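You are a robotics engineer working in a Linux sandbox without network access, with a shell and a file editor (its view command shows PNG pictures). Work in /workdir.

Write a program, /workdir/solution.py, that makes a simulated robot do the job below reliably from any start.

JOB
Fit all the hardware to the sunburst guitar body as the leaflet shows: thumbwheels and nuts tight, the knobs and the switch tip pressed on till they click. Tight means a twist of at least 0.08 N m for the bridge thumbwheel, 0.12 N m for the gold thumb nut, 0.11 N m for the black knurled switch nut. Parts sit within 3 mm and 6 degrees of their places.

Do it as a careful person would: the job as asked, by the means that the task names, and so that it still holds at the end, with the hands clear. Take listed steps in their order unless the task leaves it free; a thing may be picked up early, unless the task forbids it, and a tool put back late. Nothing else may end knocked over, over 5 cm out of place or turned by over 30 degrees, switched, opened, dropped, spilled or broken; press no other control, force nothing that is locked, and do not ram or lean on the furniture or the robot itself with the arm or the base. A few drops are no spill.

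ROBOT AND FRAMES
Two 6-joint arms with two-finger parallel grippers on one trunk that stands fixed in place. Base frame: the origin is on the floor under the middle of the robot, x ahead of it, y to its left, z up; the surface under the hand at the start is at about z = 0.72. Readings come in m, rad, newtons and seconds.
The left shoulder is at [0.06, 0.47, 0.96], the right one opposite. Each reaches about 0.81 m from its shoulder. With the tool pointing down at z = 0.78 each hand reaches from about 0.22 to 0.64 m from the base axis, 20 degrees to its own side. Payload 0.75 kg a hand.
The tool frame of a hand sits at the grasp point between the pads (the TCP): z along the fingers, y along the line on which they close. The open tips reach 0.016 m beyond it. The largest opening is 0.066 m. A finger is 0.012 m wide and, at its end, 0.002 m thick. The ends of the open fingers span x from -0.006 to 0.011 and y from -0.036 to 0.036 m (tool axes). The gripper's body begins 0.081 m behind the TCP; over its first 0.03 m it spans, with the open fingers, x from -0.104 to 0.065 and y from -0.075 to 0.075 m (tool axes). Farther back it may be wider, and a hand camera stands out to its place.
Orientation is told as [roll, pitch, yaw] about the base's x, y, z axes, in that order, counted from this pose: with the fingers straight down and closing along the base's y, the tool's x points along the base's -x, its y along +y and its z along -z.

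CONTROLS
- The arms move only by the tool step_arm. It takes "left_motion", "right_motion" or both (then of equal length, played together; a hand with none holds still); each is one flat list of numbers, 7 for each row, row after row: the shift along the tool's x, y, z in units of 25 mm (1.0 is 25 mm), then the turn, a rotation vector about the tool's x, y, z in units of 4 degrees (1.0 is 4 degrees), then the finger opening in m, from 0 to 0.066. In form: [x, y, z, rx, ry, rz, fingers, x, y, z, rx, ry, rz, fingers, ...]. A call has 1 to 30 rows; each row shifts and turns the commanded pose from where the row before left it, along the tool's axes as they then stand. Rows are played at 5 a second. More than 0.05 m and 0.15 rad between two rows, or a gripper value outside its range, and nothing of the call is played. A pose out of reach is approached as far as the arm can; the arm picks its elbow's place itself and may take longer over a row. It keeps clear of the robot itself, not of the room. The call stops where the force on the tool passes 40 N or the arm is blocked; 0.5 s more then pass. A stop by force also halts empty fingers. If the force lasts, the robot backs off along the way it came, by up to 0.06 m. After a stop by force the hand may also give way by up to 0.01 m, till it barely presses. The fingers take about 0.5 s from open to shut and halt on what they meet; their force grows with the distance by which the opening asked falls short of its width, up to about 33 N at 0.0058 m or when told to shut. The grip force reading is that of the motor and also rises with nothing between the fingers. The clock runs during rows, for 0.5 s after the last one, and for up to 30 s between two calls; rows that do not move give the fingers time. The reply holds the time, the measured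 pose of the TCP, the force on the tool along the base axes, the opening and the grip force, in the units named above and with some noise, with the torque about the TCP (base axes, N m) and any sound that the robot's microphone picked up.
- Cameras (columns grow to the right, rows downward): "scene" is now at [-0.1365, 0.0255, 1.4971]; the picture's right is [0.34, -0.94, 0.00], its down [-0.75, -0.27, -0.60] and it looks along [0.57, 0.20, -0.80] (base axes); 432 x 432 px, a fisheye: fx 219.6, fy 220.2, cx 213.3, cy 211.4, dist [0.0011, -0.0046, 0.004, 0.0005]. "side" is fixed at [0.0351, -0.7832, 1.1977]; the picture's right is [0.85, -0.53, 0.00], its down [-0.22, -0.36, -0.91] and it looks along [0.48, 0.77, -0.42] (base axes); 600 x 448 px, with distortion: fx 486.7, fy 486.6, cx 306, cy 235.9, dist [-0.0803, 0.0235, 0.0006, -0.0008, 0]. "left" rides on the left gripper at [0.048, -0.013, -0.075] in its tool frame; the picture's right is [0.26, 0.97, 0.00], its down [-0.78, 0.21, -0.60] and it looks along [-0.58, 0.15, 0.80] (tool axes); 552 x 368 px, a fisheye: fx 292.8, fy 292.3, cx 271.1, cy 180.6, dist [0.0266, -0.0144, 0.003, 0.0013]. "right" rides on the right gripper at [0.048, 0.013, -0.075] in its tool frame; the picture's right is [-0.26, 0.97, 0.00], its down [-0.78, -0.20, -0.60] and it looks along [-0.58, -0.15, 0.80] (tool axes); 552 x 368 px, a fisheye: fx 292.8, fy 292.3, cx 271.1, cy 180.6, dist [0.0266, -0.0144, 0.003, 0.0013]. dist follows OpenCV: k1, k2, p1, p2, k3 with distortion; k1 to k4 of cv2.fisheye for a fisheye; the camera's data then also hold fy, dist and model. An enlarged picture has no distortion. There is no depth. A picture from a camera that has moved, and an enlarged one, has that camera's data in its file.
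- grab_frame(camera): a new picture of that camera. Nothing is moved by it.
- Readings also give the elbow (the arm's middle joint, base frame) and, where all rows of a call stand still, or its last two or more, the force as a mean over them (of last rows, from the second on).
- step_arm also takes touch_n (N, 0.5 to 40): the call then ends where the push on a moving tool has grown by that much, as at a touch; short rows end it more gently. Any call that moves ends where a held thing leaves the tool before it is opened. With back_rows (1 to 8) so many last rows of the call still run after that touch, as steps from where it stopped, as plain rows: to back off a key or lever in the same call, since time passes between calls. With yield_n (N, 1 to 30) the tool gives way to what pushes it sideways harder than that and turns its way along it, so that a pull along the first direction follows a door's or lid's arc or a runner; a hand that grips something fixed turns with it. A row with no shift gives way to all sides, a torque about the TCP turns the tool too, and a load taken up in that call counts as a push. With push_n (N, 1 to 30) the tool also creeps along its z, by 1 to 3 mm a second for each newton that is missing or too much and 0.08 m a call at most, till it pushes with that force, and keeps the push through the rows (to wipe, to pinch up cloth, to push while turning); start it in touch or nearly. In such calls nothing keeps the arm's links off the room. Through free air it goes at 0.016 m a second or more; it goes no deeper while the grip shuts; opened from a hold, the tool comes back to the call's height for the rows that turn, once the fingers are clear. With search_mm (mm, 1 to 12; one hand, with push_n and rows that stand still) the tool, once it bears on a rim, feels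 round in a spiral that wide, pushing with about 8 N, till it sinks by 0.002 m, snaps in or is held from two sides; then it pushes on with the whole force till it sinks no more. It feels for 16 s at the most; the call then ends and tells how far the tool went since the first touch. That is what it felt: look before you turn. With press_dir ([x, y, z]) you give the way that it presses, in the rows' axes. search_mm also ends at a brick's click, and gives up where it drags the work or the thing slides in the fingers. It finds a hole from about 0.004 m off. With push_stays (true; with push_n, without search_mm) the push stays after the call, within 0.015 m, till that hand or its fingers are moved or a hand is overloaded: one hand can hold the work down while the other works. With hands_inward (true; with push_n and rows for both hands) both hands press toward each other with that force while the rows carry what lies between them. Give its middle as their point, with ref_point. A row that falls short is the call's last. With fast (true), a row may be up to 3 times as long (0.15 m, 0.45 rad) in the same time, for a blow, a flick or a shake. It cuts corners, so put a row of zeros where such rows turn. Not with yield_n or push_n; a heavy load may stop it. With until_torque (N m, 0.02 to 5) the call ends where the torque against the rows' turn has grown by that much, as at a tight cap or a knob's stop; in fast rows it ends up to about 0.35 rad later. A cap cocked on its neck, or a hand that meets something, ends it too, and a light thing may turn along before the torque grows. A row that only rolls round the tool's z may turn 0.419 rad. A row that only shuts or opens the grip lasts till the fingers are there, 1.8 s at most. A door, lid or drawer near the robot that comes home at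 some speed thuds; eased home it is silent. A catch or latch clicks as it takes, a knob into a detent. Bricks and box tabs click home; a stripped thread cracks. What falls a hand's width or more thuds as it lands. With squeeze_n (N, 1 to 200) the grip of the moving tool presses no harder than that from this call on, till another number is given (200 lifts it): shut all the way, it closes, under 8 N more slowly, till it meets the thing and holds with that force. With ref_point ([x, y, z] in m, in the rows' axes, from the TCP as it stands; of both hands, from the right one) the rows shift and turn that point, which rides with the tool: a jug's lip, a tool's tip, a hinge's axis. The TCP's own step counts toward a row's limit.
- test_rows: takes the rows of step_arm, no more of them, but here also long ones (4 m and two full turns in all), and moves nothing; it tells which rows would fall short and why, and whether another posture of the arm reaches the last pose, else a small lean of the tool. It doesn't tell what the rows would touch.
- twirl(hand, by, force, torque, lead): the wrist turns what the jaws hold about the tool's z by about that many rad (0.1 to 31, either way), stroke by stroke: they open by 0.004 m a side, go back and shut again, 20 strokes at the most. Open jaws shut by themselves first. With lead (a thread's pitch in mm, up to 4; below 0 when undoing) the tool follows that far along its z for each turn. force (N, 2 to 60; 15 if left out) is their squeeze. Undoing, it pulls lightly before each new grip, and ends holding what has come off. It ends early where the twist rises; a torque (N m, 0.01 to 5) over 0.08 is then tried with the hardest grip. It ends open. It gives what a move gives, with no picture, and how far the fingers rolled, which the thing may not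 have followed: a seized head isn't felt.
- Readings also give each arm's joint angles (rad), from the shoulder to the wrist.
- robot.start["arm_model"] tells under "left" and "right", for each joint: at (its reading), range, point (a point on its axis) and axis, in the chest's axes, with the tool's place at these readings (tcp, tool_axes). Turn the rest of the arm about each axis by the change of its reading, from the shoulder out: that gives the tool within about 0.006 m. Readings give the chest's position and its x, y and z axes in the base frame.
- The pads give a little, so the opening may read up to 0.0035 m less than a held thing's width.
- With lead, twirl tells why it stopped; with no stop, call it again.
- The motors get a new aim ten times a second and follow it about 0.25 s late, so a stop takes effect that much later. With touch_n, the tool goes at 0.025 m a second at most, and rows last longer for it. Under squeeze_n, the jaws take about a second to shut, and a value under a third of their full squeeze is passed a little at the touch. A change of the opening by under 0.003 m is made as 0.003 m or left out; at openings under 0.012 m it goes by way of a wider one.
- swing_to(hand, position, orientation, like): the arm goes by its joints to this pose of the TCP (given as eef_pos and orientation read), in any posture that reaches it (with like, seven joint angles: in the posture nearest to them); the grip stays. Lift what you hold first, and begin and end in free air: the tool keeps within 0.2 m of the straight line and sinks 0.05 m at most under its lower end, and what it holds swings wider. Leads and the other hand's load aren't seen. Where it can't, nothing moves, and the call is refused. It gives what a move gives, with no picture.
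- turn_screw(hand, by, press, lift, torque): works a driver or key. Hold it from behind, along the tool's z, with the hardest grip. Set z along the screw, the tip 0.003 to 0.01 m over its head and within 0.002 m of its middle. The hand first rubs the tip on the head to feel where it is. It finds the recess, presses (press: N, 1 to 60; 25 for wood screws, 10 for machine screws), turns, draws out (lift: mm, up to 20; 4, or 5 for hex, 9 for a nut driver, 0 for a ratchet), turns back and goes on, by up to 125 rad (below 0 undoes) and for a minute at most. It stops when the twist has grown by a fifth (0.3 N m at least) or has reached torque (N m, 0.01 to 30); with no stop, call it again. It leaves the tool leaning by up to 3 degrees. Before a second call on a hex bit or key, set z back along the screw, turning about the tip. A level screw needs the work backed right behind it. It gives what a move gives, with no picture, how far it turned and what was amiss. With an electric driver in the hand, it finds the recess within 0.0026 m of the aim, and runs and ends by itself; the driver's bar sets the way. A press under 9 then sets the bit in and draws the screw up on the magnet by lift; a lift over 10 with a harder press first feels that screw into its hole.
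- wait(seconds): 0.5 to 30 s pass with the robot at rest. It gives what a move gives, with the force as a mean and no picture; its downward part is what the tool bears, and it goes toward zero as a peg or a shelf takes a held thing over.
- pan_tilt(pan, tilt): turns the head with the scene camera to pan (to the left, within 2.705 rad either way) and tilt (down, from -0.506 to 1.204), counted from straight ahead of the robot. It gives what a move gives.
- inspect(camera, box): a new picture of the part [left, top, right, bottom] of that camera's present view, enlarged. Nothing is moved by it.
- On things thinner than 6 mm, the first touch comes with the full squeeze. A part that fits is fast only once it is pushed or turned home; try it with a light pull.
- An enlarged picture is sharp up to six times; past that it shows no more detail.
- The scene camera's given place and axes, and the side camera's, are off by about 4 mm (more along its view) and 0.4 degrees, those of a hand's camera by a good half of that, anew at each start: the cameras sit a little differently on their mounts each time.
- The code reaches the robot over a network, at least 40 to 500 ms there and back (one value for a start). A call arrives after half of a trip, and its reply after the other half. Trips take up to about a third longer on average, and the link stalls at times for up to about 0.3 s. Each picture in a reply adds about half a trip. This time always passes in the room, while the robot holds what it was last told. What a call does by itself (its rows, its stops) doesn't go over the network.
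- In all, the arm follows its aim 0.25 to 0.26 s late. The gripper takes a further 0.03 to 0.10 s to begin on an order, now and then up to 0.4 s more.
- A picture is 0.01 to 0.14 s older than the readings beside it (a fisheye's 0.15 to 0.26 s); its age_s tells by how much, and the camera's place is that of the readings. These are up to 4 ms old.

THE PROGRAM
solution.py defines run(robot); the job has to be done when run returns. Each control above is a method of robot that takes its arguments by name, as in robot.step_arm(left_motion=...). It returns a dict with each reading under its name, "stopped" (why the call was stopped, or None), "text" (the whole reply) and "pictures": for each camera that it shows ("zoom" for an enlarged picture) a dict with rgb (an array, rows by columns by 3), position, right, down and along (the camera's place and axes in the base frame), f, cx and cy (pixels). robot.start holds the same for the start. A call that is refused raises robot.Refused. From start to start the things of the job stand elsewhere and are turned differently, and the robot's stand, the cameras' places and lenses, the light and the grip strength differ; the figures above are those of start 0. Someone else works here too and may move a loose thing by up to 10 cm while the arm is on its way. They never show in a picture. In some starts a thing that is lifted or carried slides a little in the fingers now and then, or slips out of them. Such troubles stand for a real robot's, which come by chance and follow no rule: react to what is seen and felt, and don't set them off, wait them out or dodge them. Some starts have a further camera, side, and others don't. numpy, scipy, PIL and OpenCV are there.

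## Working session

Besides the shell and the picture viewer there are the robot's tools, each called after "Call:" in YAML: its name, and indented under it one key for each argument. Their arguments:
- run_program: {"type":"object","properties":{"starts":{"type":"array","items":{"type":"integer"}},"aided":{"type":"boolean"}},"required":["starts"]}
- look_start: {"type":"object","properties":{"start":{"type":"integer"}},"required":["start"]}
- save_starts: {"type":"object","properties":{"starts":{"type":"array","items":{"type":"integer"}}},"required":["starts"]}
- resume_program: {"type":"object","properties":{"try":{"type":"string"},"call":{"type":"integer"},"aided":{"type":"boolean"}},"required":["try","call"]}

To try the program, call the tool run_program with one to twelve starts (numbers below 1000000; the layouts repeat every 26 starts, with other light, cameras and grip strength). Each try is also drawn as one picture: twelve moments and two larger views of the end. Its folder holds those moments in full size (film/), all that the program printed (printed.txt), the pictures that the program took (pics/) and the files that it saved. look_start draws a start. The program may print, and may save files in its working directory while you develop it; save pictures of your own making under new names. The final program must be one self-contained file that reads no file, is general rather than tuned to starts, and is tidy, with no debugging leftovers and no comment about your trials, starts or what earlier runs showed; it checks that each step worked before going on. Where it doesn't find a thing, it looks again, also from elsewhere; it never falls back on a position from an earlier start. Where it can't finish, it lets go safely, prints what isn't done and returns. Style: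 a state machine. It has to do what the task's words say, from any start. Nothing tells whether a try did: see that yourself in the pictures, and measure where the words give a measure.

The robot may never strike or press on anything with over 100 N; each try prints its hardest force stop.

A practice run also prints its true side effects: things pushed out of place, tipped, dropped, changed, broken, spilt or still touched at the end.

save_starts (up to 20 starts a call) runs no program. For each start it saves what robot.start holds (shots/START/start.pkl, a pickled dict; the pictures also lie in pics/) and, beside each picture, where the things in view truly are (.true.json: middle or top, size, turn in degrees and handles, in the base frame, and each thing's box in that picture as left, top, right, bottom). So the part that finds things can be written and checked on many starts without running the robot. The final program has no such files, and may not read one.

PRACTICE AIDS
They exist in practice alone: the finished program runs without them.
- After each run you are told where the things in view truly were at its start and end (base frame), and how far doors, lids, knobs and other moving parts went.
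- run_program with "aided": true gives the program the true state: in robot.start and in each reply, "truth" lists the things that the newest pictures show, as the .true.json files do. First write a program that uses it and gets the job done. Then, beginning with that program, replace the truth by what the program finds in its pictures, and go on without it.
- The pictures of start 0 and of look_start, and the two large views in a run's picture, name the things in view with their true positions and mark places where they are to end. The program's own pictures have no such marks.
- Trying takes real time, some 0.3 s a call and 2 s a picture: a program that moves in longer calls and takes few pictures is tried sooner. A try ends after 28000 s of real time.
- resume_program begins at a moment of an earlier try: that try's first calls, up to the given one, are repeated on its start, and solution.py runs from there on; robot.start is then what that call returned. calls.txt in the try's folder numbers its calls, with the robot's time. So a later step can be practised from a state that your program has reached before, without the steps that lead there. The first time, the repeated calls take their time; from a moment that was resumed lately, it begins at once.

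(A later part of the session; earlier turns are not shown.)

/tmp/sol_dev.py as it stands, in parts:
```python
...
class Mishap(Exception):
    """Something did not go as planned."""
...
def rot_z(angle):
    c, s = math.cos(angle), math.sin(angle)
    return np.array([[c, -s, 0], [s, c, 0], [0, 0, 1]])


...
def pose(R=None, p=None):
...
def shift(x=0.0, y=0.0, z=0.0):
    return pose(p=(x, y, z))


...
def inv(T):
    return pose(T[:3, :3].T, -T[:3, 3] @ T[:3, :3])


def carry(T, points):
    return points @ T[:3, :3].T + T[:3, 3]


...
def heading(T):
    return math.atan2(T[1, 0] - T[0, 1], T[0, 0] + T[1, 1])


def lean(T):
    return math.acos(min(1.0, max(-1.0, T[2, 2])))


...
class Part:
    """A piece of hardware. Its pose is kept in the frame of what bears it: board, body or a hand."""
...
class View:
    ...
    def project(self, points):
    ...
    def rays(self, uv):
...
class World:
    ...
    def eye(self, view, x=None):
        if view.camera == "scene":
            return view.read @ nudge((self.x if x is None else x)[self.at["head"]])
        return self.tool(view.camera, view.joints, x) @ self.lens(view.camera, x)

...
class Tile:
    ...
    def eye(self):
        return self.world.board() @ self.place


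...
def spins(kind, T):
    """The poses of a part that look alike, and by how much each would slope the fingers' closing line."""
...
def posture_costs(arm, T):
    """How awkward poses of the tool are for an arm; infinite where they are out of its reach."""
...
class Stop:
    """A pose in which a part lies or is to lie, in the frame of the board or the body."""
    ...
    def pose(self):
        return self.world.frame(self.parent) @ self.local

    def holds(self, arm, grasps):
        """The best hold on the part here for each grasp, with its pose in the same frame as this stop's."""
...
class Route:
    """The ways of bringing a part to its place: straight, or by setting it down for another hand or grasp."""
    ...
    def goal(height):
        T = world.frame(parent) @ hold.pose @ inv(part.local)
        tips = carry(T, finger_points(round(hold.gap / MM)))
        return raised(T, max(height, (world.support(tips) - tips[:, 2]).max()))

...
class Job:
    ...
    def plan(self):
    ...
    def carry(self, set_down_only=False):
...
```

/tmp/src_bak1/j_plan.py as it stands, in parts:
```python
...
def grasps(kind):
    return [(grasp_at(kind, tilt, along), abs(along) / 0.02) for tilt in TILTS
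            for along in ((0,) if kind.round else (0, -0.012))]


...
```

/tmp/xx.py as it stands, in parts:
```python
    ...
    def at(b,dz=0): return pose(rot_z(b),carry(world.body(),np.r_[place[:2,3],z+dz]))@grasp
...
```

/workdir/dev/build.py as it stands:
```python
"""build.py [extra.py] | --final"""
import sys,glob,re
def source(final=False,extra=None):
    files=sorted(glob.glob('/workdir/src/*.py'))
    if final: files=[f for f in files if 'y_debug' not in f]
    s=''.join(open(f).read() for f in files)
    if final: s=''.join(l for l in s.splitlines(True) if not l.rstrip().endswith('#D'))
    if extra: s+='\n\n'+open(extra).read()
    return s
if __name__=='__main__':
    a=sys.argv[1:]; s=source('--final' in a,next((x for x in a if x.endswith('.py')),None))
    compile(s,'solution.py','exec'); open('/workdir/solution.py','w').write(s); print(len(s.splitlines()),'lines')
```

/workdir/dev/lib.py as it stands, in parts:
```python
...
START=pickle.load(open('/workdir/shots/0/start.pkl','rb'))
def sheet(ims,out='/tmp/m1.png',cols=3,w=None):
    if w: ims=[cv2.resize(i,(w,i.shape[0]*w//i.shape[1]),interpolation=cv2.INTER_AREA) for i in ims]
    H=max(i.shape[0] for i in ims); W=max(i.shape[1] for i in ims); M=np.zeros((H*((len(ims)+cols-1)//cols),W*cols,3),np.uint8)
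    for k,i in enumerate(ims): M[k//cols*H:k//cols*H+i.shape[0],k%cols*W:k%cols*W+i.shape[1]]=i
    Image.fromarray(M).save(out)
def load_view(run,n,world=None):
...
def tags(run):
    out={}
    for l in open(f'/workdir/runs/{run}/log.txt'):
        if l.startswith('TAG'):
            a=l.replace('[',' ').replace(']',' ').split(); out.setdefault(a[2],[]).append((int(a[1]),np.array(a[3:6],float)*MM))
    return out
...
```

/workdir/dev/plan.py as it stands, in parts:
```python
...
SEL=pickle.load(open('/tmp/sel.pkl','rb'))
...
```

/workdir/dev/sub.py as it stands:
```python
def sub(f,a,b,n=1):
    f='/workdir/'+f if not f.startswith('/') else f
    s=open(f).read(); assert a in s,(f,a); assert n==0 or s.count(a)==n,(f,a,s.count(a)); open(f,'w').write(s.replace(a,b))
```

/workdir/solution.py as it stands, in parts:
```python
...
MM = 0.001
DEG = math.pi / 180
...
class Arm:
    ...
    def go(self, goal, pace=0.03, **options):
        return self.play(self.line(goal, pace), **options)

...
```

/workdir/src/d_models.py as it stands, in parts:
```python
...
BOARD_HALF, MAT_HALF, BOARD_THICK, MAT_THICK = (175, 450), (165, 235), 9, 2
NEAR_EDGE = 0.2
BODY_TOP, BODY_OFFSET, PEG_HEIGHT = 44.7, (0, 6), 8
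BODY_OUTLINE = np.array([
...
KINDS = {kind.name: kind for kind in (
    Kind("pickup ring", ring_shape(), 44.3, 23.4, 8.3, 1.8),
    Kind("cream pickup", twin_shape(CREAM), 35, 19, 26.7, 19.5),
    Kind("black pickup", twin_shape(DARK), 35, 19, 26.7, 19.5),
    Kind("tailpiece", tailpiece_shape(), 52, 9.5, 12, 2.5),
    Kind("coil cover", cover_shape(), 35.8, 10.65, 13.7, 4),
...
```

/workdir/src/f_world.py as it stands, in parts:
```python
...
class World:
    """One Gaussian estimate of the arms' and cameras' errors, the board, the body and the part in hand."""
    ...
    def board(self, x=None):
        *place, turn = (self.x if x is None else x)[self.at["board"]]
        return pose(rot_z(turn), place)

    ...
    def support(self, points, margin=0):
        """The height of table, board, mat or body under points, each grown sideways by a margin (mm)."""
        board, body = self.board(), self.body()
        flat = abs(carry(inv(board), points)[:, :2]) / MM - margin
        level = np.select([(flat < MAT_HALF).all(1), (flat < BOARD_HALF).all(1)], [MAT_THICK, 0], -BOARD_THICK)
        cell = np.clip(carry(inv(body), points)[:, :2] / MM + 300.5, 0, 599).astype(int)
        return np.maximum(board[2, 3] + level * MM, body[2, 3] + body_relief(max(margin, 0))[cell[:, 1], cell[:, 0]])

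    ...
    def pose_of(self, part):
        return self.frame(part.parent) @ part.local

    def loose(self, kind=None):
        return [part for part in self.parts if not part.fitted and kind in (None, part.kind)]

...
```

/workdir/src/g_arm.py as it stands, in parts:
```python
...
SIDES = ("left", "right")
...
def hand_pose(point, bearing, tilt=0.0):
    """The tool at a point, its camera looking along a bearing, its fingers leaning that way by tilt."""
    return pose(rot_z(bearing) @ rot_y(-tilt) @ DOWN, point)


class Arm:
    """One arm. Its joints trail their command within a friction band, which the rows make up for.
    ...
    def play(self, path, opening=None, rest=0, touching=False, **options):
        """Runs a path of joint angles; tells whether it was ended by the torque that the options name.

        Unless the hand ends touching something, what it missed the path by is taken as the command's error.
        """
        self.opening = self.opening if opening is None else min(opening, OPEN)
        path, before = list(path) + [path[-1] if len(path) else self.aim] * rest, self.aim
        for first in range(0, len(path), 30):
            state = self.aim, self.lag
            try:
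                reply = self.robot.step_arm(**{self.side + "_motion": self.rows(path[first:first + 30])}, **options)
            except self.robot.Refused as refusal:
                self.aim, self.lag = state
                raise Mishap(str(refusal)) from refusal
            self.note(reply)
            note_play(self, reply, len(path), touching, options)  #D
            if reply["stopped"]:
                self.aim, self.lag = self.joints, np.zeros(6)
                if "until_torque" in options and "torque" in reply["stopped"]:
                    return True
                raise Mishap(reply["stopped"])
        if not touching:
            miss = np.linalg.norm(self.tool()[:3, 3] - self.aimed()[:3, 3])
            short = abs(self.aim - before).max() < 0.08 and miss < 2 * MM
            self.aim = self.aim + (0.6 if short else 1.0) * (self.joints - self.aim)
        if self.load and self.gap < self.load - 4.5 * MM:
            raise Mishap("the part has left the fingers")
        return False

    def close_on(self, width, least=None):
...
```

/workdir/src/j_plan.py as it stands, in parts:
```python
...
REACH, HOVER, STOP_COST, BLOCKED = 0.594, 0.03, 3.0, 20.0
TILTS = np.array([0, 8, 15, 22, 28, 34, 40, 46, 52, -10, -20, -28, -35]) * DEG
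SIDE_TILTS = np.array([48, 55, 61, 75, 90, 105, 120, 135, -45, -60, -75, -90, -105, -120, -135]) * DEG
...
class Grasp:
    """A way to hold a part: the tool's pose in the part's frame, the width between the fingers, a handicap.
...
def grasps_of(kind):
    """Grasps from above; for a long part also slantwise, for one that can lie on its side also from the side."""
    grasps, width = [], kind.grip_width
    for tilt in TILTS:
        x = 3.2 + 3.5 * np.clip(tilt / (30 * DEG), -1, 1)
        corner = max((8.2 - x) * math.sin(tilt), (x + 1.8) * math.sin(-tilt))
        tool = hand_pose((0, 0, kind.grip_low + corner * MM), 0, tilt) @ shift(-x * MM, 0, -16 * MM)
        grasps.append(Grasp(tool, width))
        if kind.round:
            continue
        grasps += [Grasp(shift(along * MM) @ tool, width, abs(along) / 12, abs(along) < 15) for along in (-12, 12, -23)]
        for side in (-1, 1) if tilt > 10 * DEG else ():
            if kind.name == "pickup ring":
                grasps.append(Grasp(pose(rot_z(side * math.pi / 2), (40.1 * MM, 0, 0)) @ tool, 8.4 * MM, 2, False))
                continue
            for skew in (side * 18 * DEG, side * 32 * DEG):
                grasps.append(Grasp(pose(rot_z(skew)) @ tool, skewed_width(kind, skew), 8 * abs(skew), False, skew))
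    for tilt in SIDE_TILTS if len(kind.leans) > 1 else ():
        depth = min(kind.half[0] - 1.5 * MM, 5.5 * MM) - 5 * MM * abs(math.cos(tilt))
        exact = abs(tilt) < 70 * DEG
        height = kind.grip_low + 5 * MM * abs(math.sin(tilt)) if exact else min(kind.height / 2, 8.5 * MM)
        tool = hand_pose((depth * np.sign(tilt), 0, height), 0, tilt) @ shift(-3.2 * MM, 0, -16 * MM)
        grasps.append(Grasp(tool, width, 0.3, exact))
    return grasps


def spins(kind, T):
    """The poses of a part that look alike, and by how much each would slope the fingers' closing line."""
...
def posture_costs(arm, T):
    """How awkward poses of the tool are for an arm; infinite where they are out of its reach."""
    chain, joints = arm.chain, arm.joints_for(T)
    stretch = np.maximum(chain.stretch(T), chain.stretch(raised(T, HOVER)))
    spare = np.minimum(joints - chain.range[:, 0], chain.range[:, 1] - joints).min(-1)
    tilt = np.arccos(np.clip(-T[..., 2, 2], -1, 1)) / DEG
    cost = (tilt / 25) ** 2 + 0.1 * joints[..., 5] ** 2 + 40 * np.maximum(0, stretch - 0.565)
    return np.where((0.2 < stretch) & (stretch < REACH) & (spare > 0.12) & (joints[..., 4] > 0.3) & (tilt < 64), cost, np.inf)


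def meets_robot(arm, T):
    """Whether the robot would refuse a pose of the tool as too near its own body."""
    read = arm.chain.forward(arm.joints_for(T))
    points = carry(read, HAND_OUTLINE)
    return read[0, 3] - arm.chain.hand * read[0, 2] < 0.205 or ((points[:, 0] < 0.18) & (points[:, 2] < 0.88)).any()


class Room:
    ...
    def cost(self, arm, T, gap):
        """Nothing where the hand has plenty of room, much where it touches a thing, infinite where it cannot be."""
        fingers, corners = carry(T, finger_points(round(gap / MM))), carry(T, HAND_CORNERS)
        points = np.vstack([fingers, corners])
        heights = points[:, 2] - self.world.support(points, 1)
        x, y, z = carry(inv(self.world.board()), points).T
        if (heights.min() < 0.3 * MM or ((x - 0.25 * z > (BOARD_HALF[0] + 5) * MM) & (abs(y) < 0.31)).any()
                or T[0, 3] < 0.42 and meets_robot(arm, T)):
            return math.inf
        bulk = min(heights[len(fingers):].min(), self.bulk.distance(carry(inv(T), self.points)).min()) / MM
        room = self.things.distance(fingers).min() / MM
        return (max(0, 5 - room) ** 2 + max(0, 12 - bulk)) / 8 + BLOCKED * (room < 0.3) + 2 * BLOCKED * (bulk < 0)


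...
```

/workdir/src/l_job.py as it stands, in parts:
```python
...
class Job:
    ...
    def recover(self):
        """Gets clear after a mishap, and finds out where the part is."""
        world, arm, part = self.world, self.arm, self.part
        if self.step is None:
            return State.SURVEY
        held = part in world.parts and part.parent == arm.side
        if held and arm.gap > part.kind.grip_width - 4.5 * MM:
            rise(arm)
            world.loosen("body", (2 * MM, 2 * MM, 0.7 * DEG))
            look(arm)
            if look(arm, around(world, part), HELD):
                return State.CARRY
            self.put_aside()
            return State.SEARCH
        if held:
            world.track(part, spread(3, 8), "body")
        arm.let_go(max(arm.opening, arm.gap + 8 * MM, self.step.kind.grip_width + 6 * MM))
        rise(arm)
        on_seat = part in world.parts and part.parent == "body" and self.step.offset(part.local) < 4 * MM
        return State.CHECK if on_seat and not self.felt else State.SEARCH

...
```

```bash
cd /workdir; cat > /tmp/t1.py <<'EOF'
exec(open('/workdir/dev/plan.py').read().split("def one")[0])
np.set_printoptions(precision=3)
def world_of(run):
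    w=World(START); n=tags(run)['tile'][-1][0]; x=load_view(run,n+1)[1].x
    for name in ('board','body'): w.x[w.at[name]]=x[w.at[name]]
    arms=[Arm(FakeRobot,w,s) for s in SIDES]; w.parts=[Part(KINDS[k],'board',T,None) for k,T in SEL[run]]
    return w,arms
if __name__=='__main__':
  for run,name in (('017_start1','bridge'),('017_start3','washer'),('017_start4','pickup ring'),('017_start9','switch tip'),('017_start9','pickup ring'),('017_start9','tailpiece')):
    w,arms=world_of(run); step=[s for s in STEPS if s.kind.name==name][0]
    for part in w.loose(KINDS[name]):
        T=w.pose_of(part); r=Route(w,arms,part,step); st=Stop(w,part,'board',part.local)
        print(run,name,T[:3,3],'local',part.local[:3,3],'lean %.0f head %.0f'%(lean(T)/DEG,heading(T)/DEG),'axis',T[:3,2],'goal',r.goal.pose()[:3,3])
        for a in arms:
            poses,_=spins(part.kind,T); pc=posture_costs(a,poses@np.array([g.tool for g in r.grasps])[:,None])
            print('   ',a.side,'dist %.3f'%np.linalg.norm((T[:3,3]-a.chain.shoulder)[:2]),'posture %.1f'%pc.min(),'pick %.1f'%min(h.cost for h in st.holds(a,r.grasps)),'goal %.1f'%min(h.cost for h in r.goal.holds(a,r.grasps)),'goal dist %.3f'%np.linalg.norm((r.goal.pose()[:3,3]-a.chain.shoulder)[:2]))
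  print(arms[0].chain.upper,arms[0].chain.fore,arms[0].chain.hand,arms[0].chain.shoulder,arms[0].chain.range)
EOF
python3 /tmp/t1.py
```

```text
017_start1 bridge [ 0.625 -0.239  0.728] local [ 0.144 -0.315  0.   ] lean 0 head 117 axis [0.002 0.003 1.   ] goal [0.477 0.182 0.78 ]
    left dist 0.906 posture inf pick inf goal 0.1 goal dist 0.507
    right dist 0.610 posture 1.1 pick inf goal inf goal dist 0.774
017_start3 washer [ 0.432 -0.152  0.738] local [-0.091 -0.274  0.008] lean 1 head 0 axis [-0.007 -0.009  1.   ] goal [0.607 0.04  0.777]
    left dist 0.724 posture inf pick inf goal 5.1 goal dist 0.696
    right dist 0.490 posture 0.0 pick 0.0 goal inf goal dist 0.748
017_start4 pickup ring [0.686 0.324 0.726] local [ 0.115  0.398 -0.   ] lean 0 head 1 axis [-0.007  0.001  1.   ] goal [ 0.574 -0.023  0.771]
    left dist 0.643 posture 0.6 pick 0.6 goal inf goal dist 0.712
    right dist 1.011 posture inf pick inf goal 7.5 goal dist 0.682
017_start4 pickup ring [0.572 0.323 0.726] local [ 0.001  0.398 -0.   ] lean 1 head 0 axis [-0.016  0.003  1.   ] goal [ 0.574 -0.023  0.771]
    left dist 0.532 posture 0.0 pick 0.0 goal inf goal dist 0.712
    right dist 0.944 posture inf pick inf goal 7.5 goal dist 0.682
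017_start9 switch tip [ 0.387 -0.39   0.726] local [-0.186 -0.362 -0.004] lean 90 head 99 axis [-0.151  0.989 -0.003] goal [ 0.659 -0.112  0.789]
    left dist 0.920 posture inf pick inf goal inf goal dist 0.835
    right dist 0.337 posture 0.2 pick inf goal 5.1 goal dist 0.697
017_start9 pickup ring [0.686 0.371 0.73 ] local [0.116 0.398 0.   ] lean 1 head 0 axis [-0.013  0.001  1.   ] goal [0.572 0.024 0.775]
    left dist 0.634 posture 0.4 pick 0.4 goal 6.4 goal dist 0.679
    right dist 1.049 posture inf pick inf goal inf goal dist 0.712
017_start9 pickup ring [0.53  0.388 0.73 ] local [-0.04   0.416 -0.   ] lean 1 head 150 axis [-0.021 -0.003  1.   ] goal [0.572 0.024 0.775]
    left dist 0.477 posture 0.0 pick 0.0 goal 6.4 goal dist 0.679
    right dist 0.978 posture inf pick inf goal inf goal dist 0.712
017_start9 tailpiece [ 0.698 -0.394  0.73 ] local [ 0.125 -0.366 -0.   ] lean 1 head 37 axis [-0.   -0.01  1.  ] goal [0.571 0.127 0.778]
    left dist 1.074 posture inf pick inf goal 1.0 goal dist 0.616
    right dist 0.643 posture 0.9 pick 0.9 goal inf goal dist 0.787
0.3058227264282365 0.30003294819069454 0.19973046838176692 [0.06 0.47 0.96] [[-3.054  3.054]
 [-1.815  1.222]
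 [ 0.035  3.107]
 [-3.054  3.054]
 [-1.833  2.199]
 [-3.054  3.054]]
```

```bash
cd /workdir; cat > /tmp/t2.py <<'EOF'
exec(open('/workdir/dev/lib.py').read())
ims=[]
for run in ('017_start1','017_start4','017_start9','017_start2'):
    v,w=load_view(run,1); _,w2=load_view(run,tags(run)['tile'][-1][0]); w.x=w2.x
    im=(255*(v.rgb/255.)**.7).astype(np.uint8); im=cv2.resize(im,None,fx=2,fy=2,interpolation=cv2.INTER_CUBIC)
    E=inv(w.eye(v))
    def line(a,b,c):
        P=np.linspace(a,b,30); uv=v.project(carry(E,P))*2+.5
        cv2.polylines(im,[np.int32(uv)],False,c,1)
    B=w.board()
    for y in (-.31,.31): line(carry(B,np.array([.18,y,0])),carry(B,np.array([.18+.05,y,.2])),(0,255,0))
    line(carry(B,np.array([.18,-.31,0])),carry(B,np.array([.18,.31,0])),(0,255,0))
    for x in (.2,.3): line((x,-.6,.72),(x,.6,.72),(0,255,255))
    ims.append(im[130:660,60:800])
sheet(ims,cols=2)
EOF
python3 /tmp/t2.py
```

```text
(no output)
```

View /tmp/m1.png

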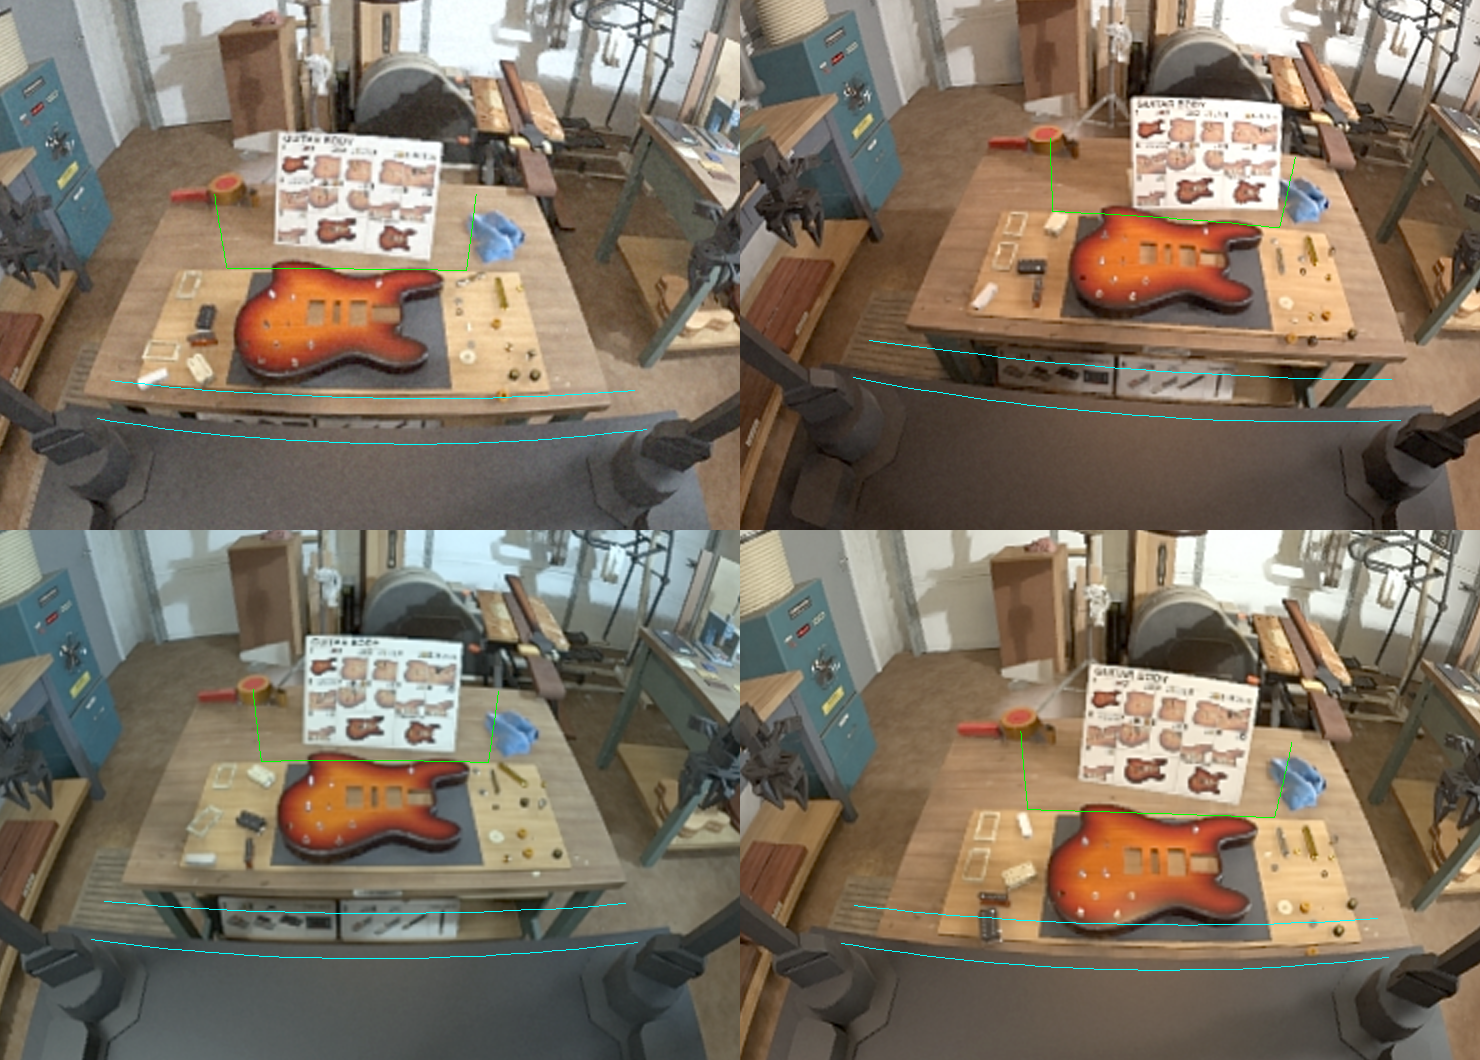

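```bash
cd /workdir; cat > /tmp/t2.py <<'EOF'
exec(open('/workdir/dev/lib.py').read())
from scipy.optimize import least_squares
np.set_printoptions(precision=0)
C={'017_start1':((0,0),[(274,245),(430,260),(443,142),(278,131)]),'017_start4':((740,0),[(1134,207),(1277,210),(1282,103),(1130,97)]),'017_start9':((0,530),[(303,745),(455,751),(462,642),(304,636)]),'017_start2':((740,530),[(1079,779),(1239,804),(1259,686),(1091,663)])}
for run,(o,c) in C.items():
    v,w=load_view(run,1); _,w2=load_view(run,tags(run)['tile'][-1][0]); w.x=w2.x
    uv=(np.array(c)-o+(60,130)-.5)/2; E=inv(w.board())@w.eye(v); R=v.rays(uv)@E[:3,:3].T; o=E[:3,3]
    b=[o+r*(-.005-o[2])/r[2] for r in R[:2]]; d=b[1]-b[0]
    s=least_squares(lambda s:np.r_[(o+R[2]*s[0])-(o+R[3]*s[1])-d],[1,1]).x
    print(run,np.array(b)*1e3,(o+R[2]*s[0])*1e3,(o+R[3]*s[1])*1e3)
EOF
python3 /tmp/t2.py | tr -d '\n'
```

```text
017_start1 [[ 277.  199.   -5.] [ 221. -219.   -5.]] [ 363. -241.  264.] [419. 178. 267.]017_start4 [[ 223.   93.   -5.] [ 263. -320.   -5.]] [ 392. -295.  273.] [347. 119. 265.]017_start9 [[ 253.  203.   -5.] [ 231. -224.   -5.]] [ 379. -232.  261.] [401. 195. 262.]017_start2 [[ 301.  193.   -5.] [ 228. -223.   -5.]] [ 379. -250.  258.] [452. 166. 258.]
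```

```bash
cd /workdir; python3 - <<'EOF'
exec(open('/workdir/dev/sub.py').read())
sub('src/j_plan.py','''    spare = np.minimum(joints - chain.range[:, 0], chain.range[:, 1] - joints).min(-1)
''','''    spare = (np.minimum(joints - chain.range[:, 0], chain.range[:, 1] - joints) / JOINT_MARGINS).min(-1)
''')
sub('src/j_plan.py','''40 * np.maximum(0, stretch - 0.565)
    return np.where((0.2 < stretch) & (stretch < REACH) & (spare > 0.12) & (joints[..., 4] > 0.3) & (tilt < 64), cost, np.inf)''','''40 * np.maximum(0, stretch - 0.565) + np.maximum(0, 3 - spare)
    return np.where((0.2 < stretch) & (stretch < REACH) & (spare > 1) & (joints[..., 4] > 0.3) & (tilt < 64), cost, np.inf)''')
sub('src/j_plan.py','''TILTS = np.array([0, 8,''','''JOINT_MARGINS = np.array([0.1, 0.025, 0.05, 0.1, 0.1, 0.1])
TILTS = np.array([0, 8,''')
sub('src/j_plan.py','''        heights = points[:, 2] - self.world.support(points, 1)
        x, y, z = carry(inv(self.world.board()), points).T
        if (heights.min() < 0.3 * MM or ((x - 0.25 * z > (BOARD_HALF[0] + 5) * MM) & (abs(y) < 0.31)).any()
                or T[0, 3] < 0.42 and meets_robot(arm, T)):
            return math.inf
''','''        heights = points[:, 2] - self.world.support(points, 1)
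        brushes = heights.min() < 0.2 * MM
        x, _, z = carry(inv(self.world.board()), points).T
        if (brushes and (points[:, 2] - self.world.support(points, -2)).min() < 0.2 * MM
                or (x - 0.4 * z).max() > LEAFLET_FOOT or T[0, 3] < 0.42 and meets_robot(arm, T)):
            return math.inf
''')
sub('src/j_plan.py','BLOCKED * (room < 0.3) + 2 * BLOCKED * (bulk < 0)','BLOCKED * ((room < 0.3) + 0.5 * brushes + 2 * (bulk < 0))')
sub('src/d_models.py','NEAR_EDGE = 0.2\n','NEAR_EDGE, LEAFLET_FOOT = 0.2, 0.205\n')
sub('src/j_plan.py','''        grasps.append(Grasp(tool, width, 0.3, exact))
''','''        grasps.append(Grasp(tool, width, 0.3, exact))
    for side in (-1, 1) if len(kind.leans) > 1 else ():
        tool = hand_pose((min(kind.half[0] - 1.5 * MM, 5.5 * MM), 0, kind.height / 2), 0, math.pi / 2)
        grasps.append(Grasp(tool @ pose(rot_z(side * math.pi / 2)) @ shift(-3.2 * MM, 0, -16 * MM), kind.height, 2, False))
''')
sub('src/j_plan.py','for one that can lie on its side also from the side."""','for one that can lie also by its side or its ends."""')
sub('src/l_job.py','if held and arm.gap > part.kind.grip_width - 4.5 * MM:','if held and arm.holds():')
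sub('src/g_arm.py','''        if self.load and self.gap < self.load - 4.5 * MM:
            raise Mishap("the part has left the fingers")
        return False
''','''        if self.load and not self.holds():
            raise Mishap("the part has left the fingers")
        return False

    def holds(self):
        return self.load and self.gap > self.load - 4.5 * MM
''')
EOF
python3 dev/plan.py 1 3 4 9 6 12 | sed 's/thumb n[^ ]* //g; s/amber k[^ ]* //g; s/black k[^ ]* //g'
```

```text
017_start1 [0.478 0.08 ] 9s thumbwh:R0(5)>L8(2)/282 thumbwh:R0(5)>L8(2)/282 tailpie:R8(4)>L8(0) bridge:R22s(10)>L0(0) black p:L0(0) copper :L8(1) cream p:L15(2) pickup :L0(0) pickup :L15(3) coil co:L8(1) jack:R8(4)>L8(0) washer:R28(6) switch :R40(15)/84 switch :R45(11)
017_start12 [ 0.522 -0.028] 12s thumbwh:R0(7)>L15(3)/192 thumbwh:R8(10)>L22(6)/90 tailpie:R8(6)>L15(1) bridge:R15(7)>L15(2) black p:L22(6) copper :L8(9)>R22(5) cream p:L15(7)>R15(2) pickup :L22(6) pickup :L20(8)>R15(2) coil co:L15(9)>R22(5) jack:R40(9)>L15(2) washer:R22(4) switch :R28(11)/90 switch :R45(11)
017_start3 [0.52 0.13] 8s thumbwh:R15(6)>L8(2)/282 thumbwh:R8(5)>L8(2)/282 tailpie:R15(5)>L8(1) bridge:R15(5)>L8(1) black p:L0(0) copper coil:missing cream p:L8(2) pickup :L0(1) pickup :L15(1) coil co:L8(1) jack:R8(4)>L8(1) washer:R52(18) switch :R8(20)>L40(17)/66 switch :R55(14)
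017_start6 [0.524 0.076] 7s thumbwh:R8(6)>L15(3)/282 thumbwh:R8(7)>L15(3)/192 tailpie:R15(5)>L8(1) bridge:R15(5)>L8(1) black p:L8(0) copper :L8(3) cream p:L22(4) pickup :L8(1) pickup :L22(5) coil co:L15(2) jack:R8(5)>L15(1) washer:R40(10) switch :R46(21)/54 switch :R45(12)
017_start4 [ 0.574 -0.069] 16s thumbwh:R15(12)>L28(7)/96 thumbwh:R22(19)>L40(14)/54 tailpie:R15(10)>L28(6) bridge:R8(13)>L34(8) black p:L34s(20)>R35(10) copper :L28(12)>R28(6) cream pickup:missing pickup :L22(29)>bL40i(24)>R35(10) pickup :L40i(17)>R22(3) coil co:L28(13)>R22(6) jack:R15(10)>L34(6) washer:R28(6) switch :R34(14)/78 switch :R45(11)
017_start9 [ 0.572 -0.022] 12s thumbwh:R15(9)>L22(5)/132 thumbwh:R28(16)>L34(10)/78 tailpie:R34s(13)>L22(3) bridge:R28(12)>L28(6) black p:L34(9) copper coil:missing cream p:L22s(16)>R28(5) pickup :L34(9) pickup :L22i(14)>R28(5) coil co:L28(18)>R34(10) jack:R15(7)>L22(3) washer:R34(7) switch :R40(18)/60 switch :R90i(16)>bR48(11)
```

```bash
cd /workdir; cat > dev/go.sh <<'EOF'
#!/bin/bash
# go.sh 'DEV dict' [extra code file]
cd /workdir; echo "DEV = $1" > /tmp/devx.py; [ -n "$2" ] && cat $2 >> /tmp/devx.py; python3 dev/build.py /tmp/devx.py; python3 -m pyflakes solution.py 2>/dev/null | head
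EOF
chmod +x dev/go.sh; dev/go.sh '{0:[0], 7:[2,4], 1:[6,9], 10:[12,16], 2:[17,18,19], 13:[19,16], 6:[7,11], 8:[3,14]}'
```

```text
2470 lines
```

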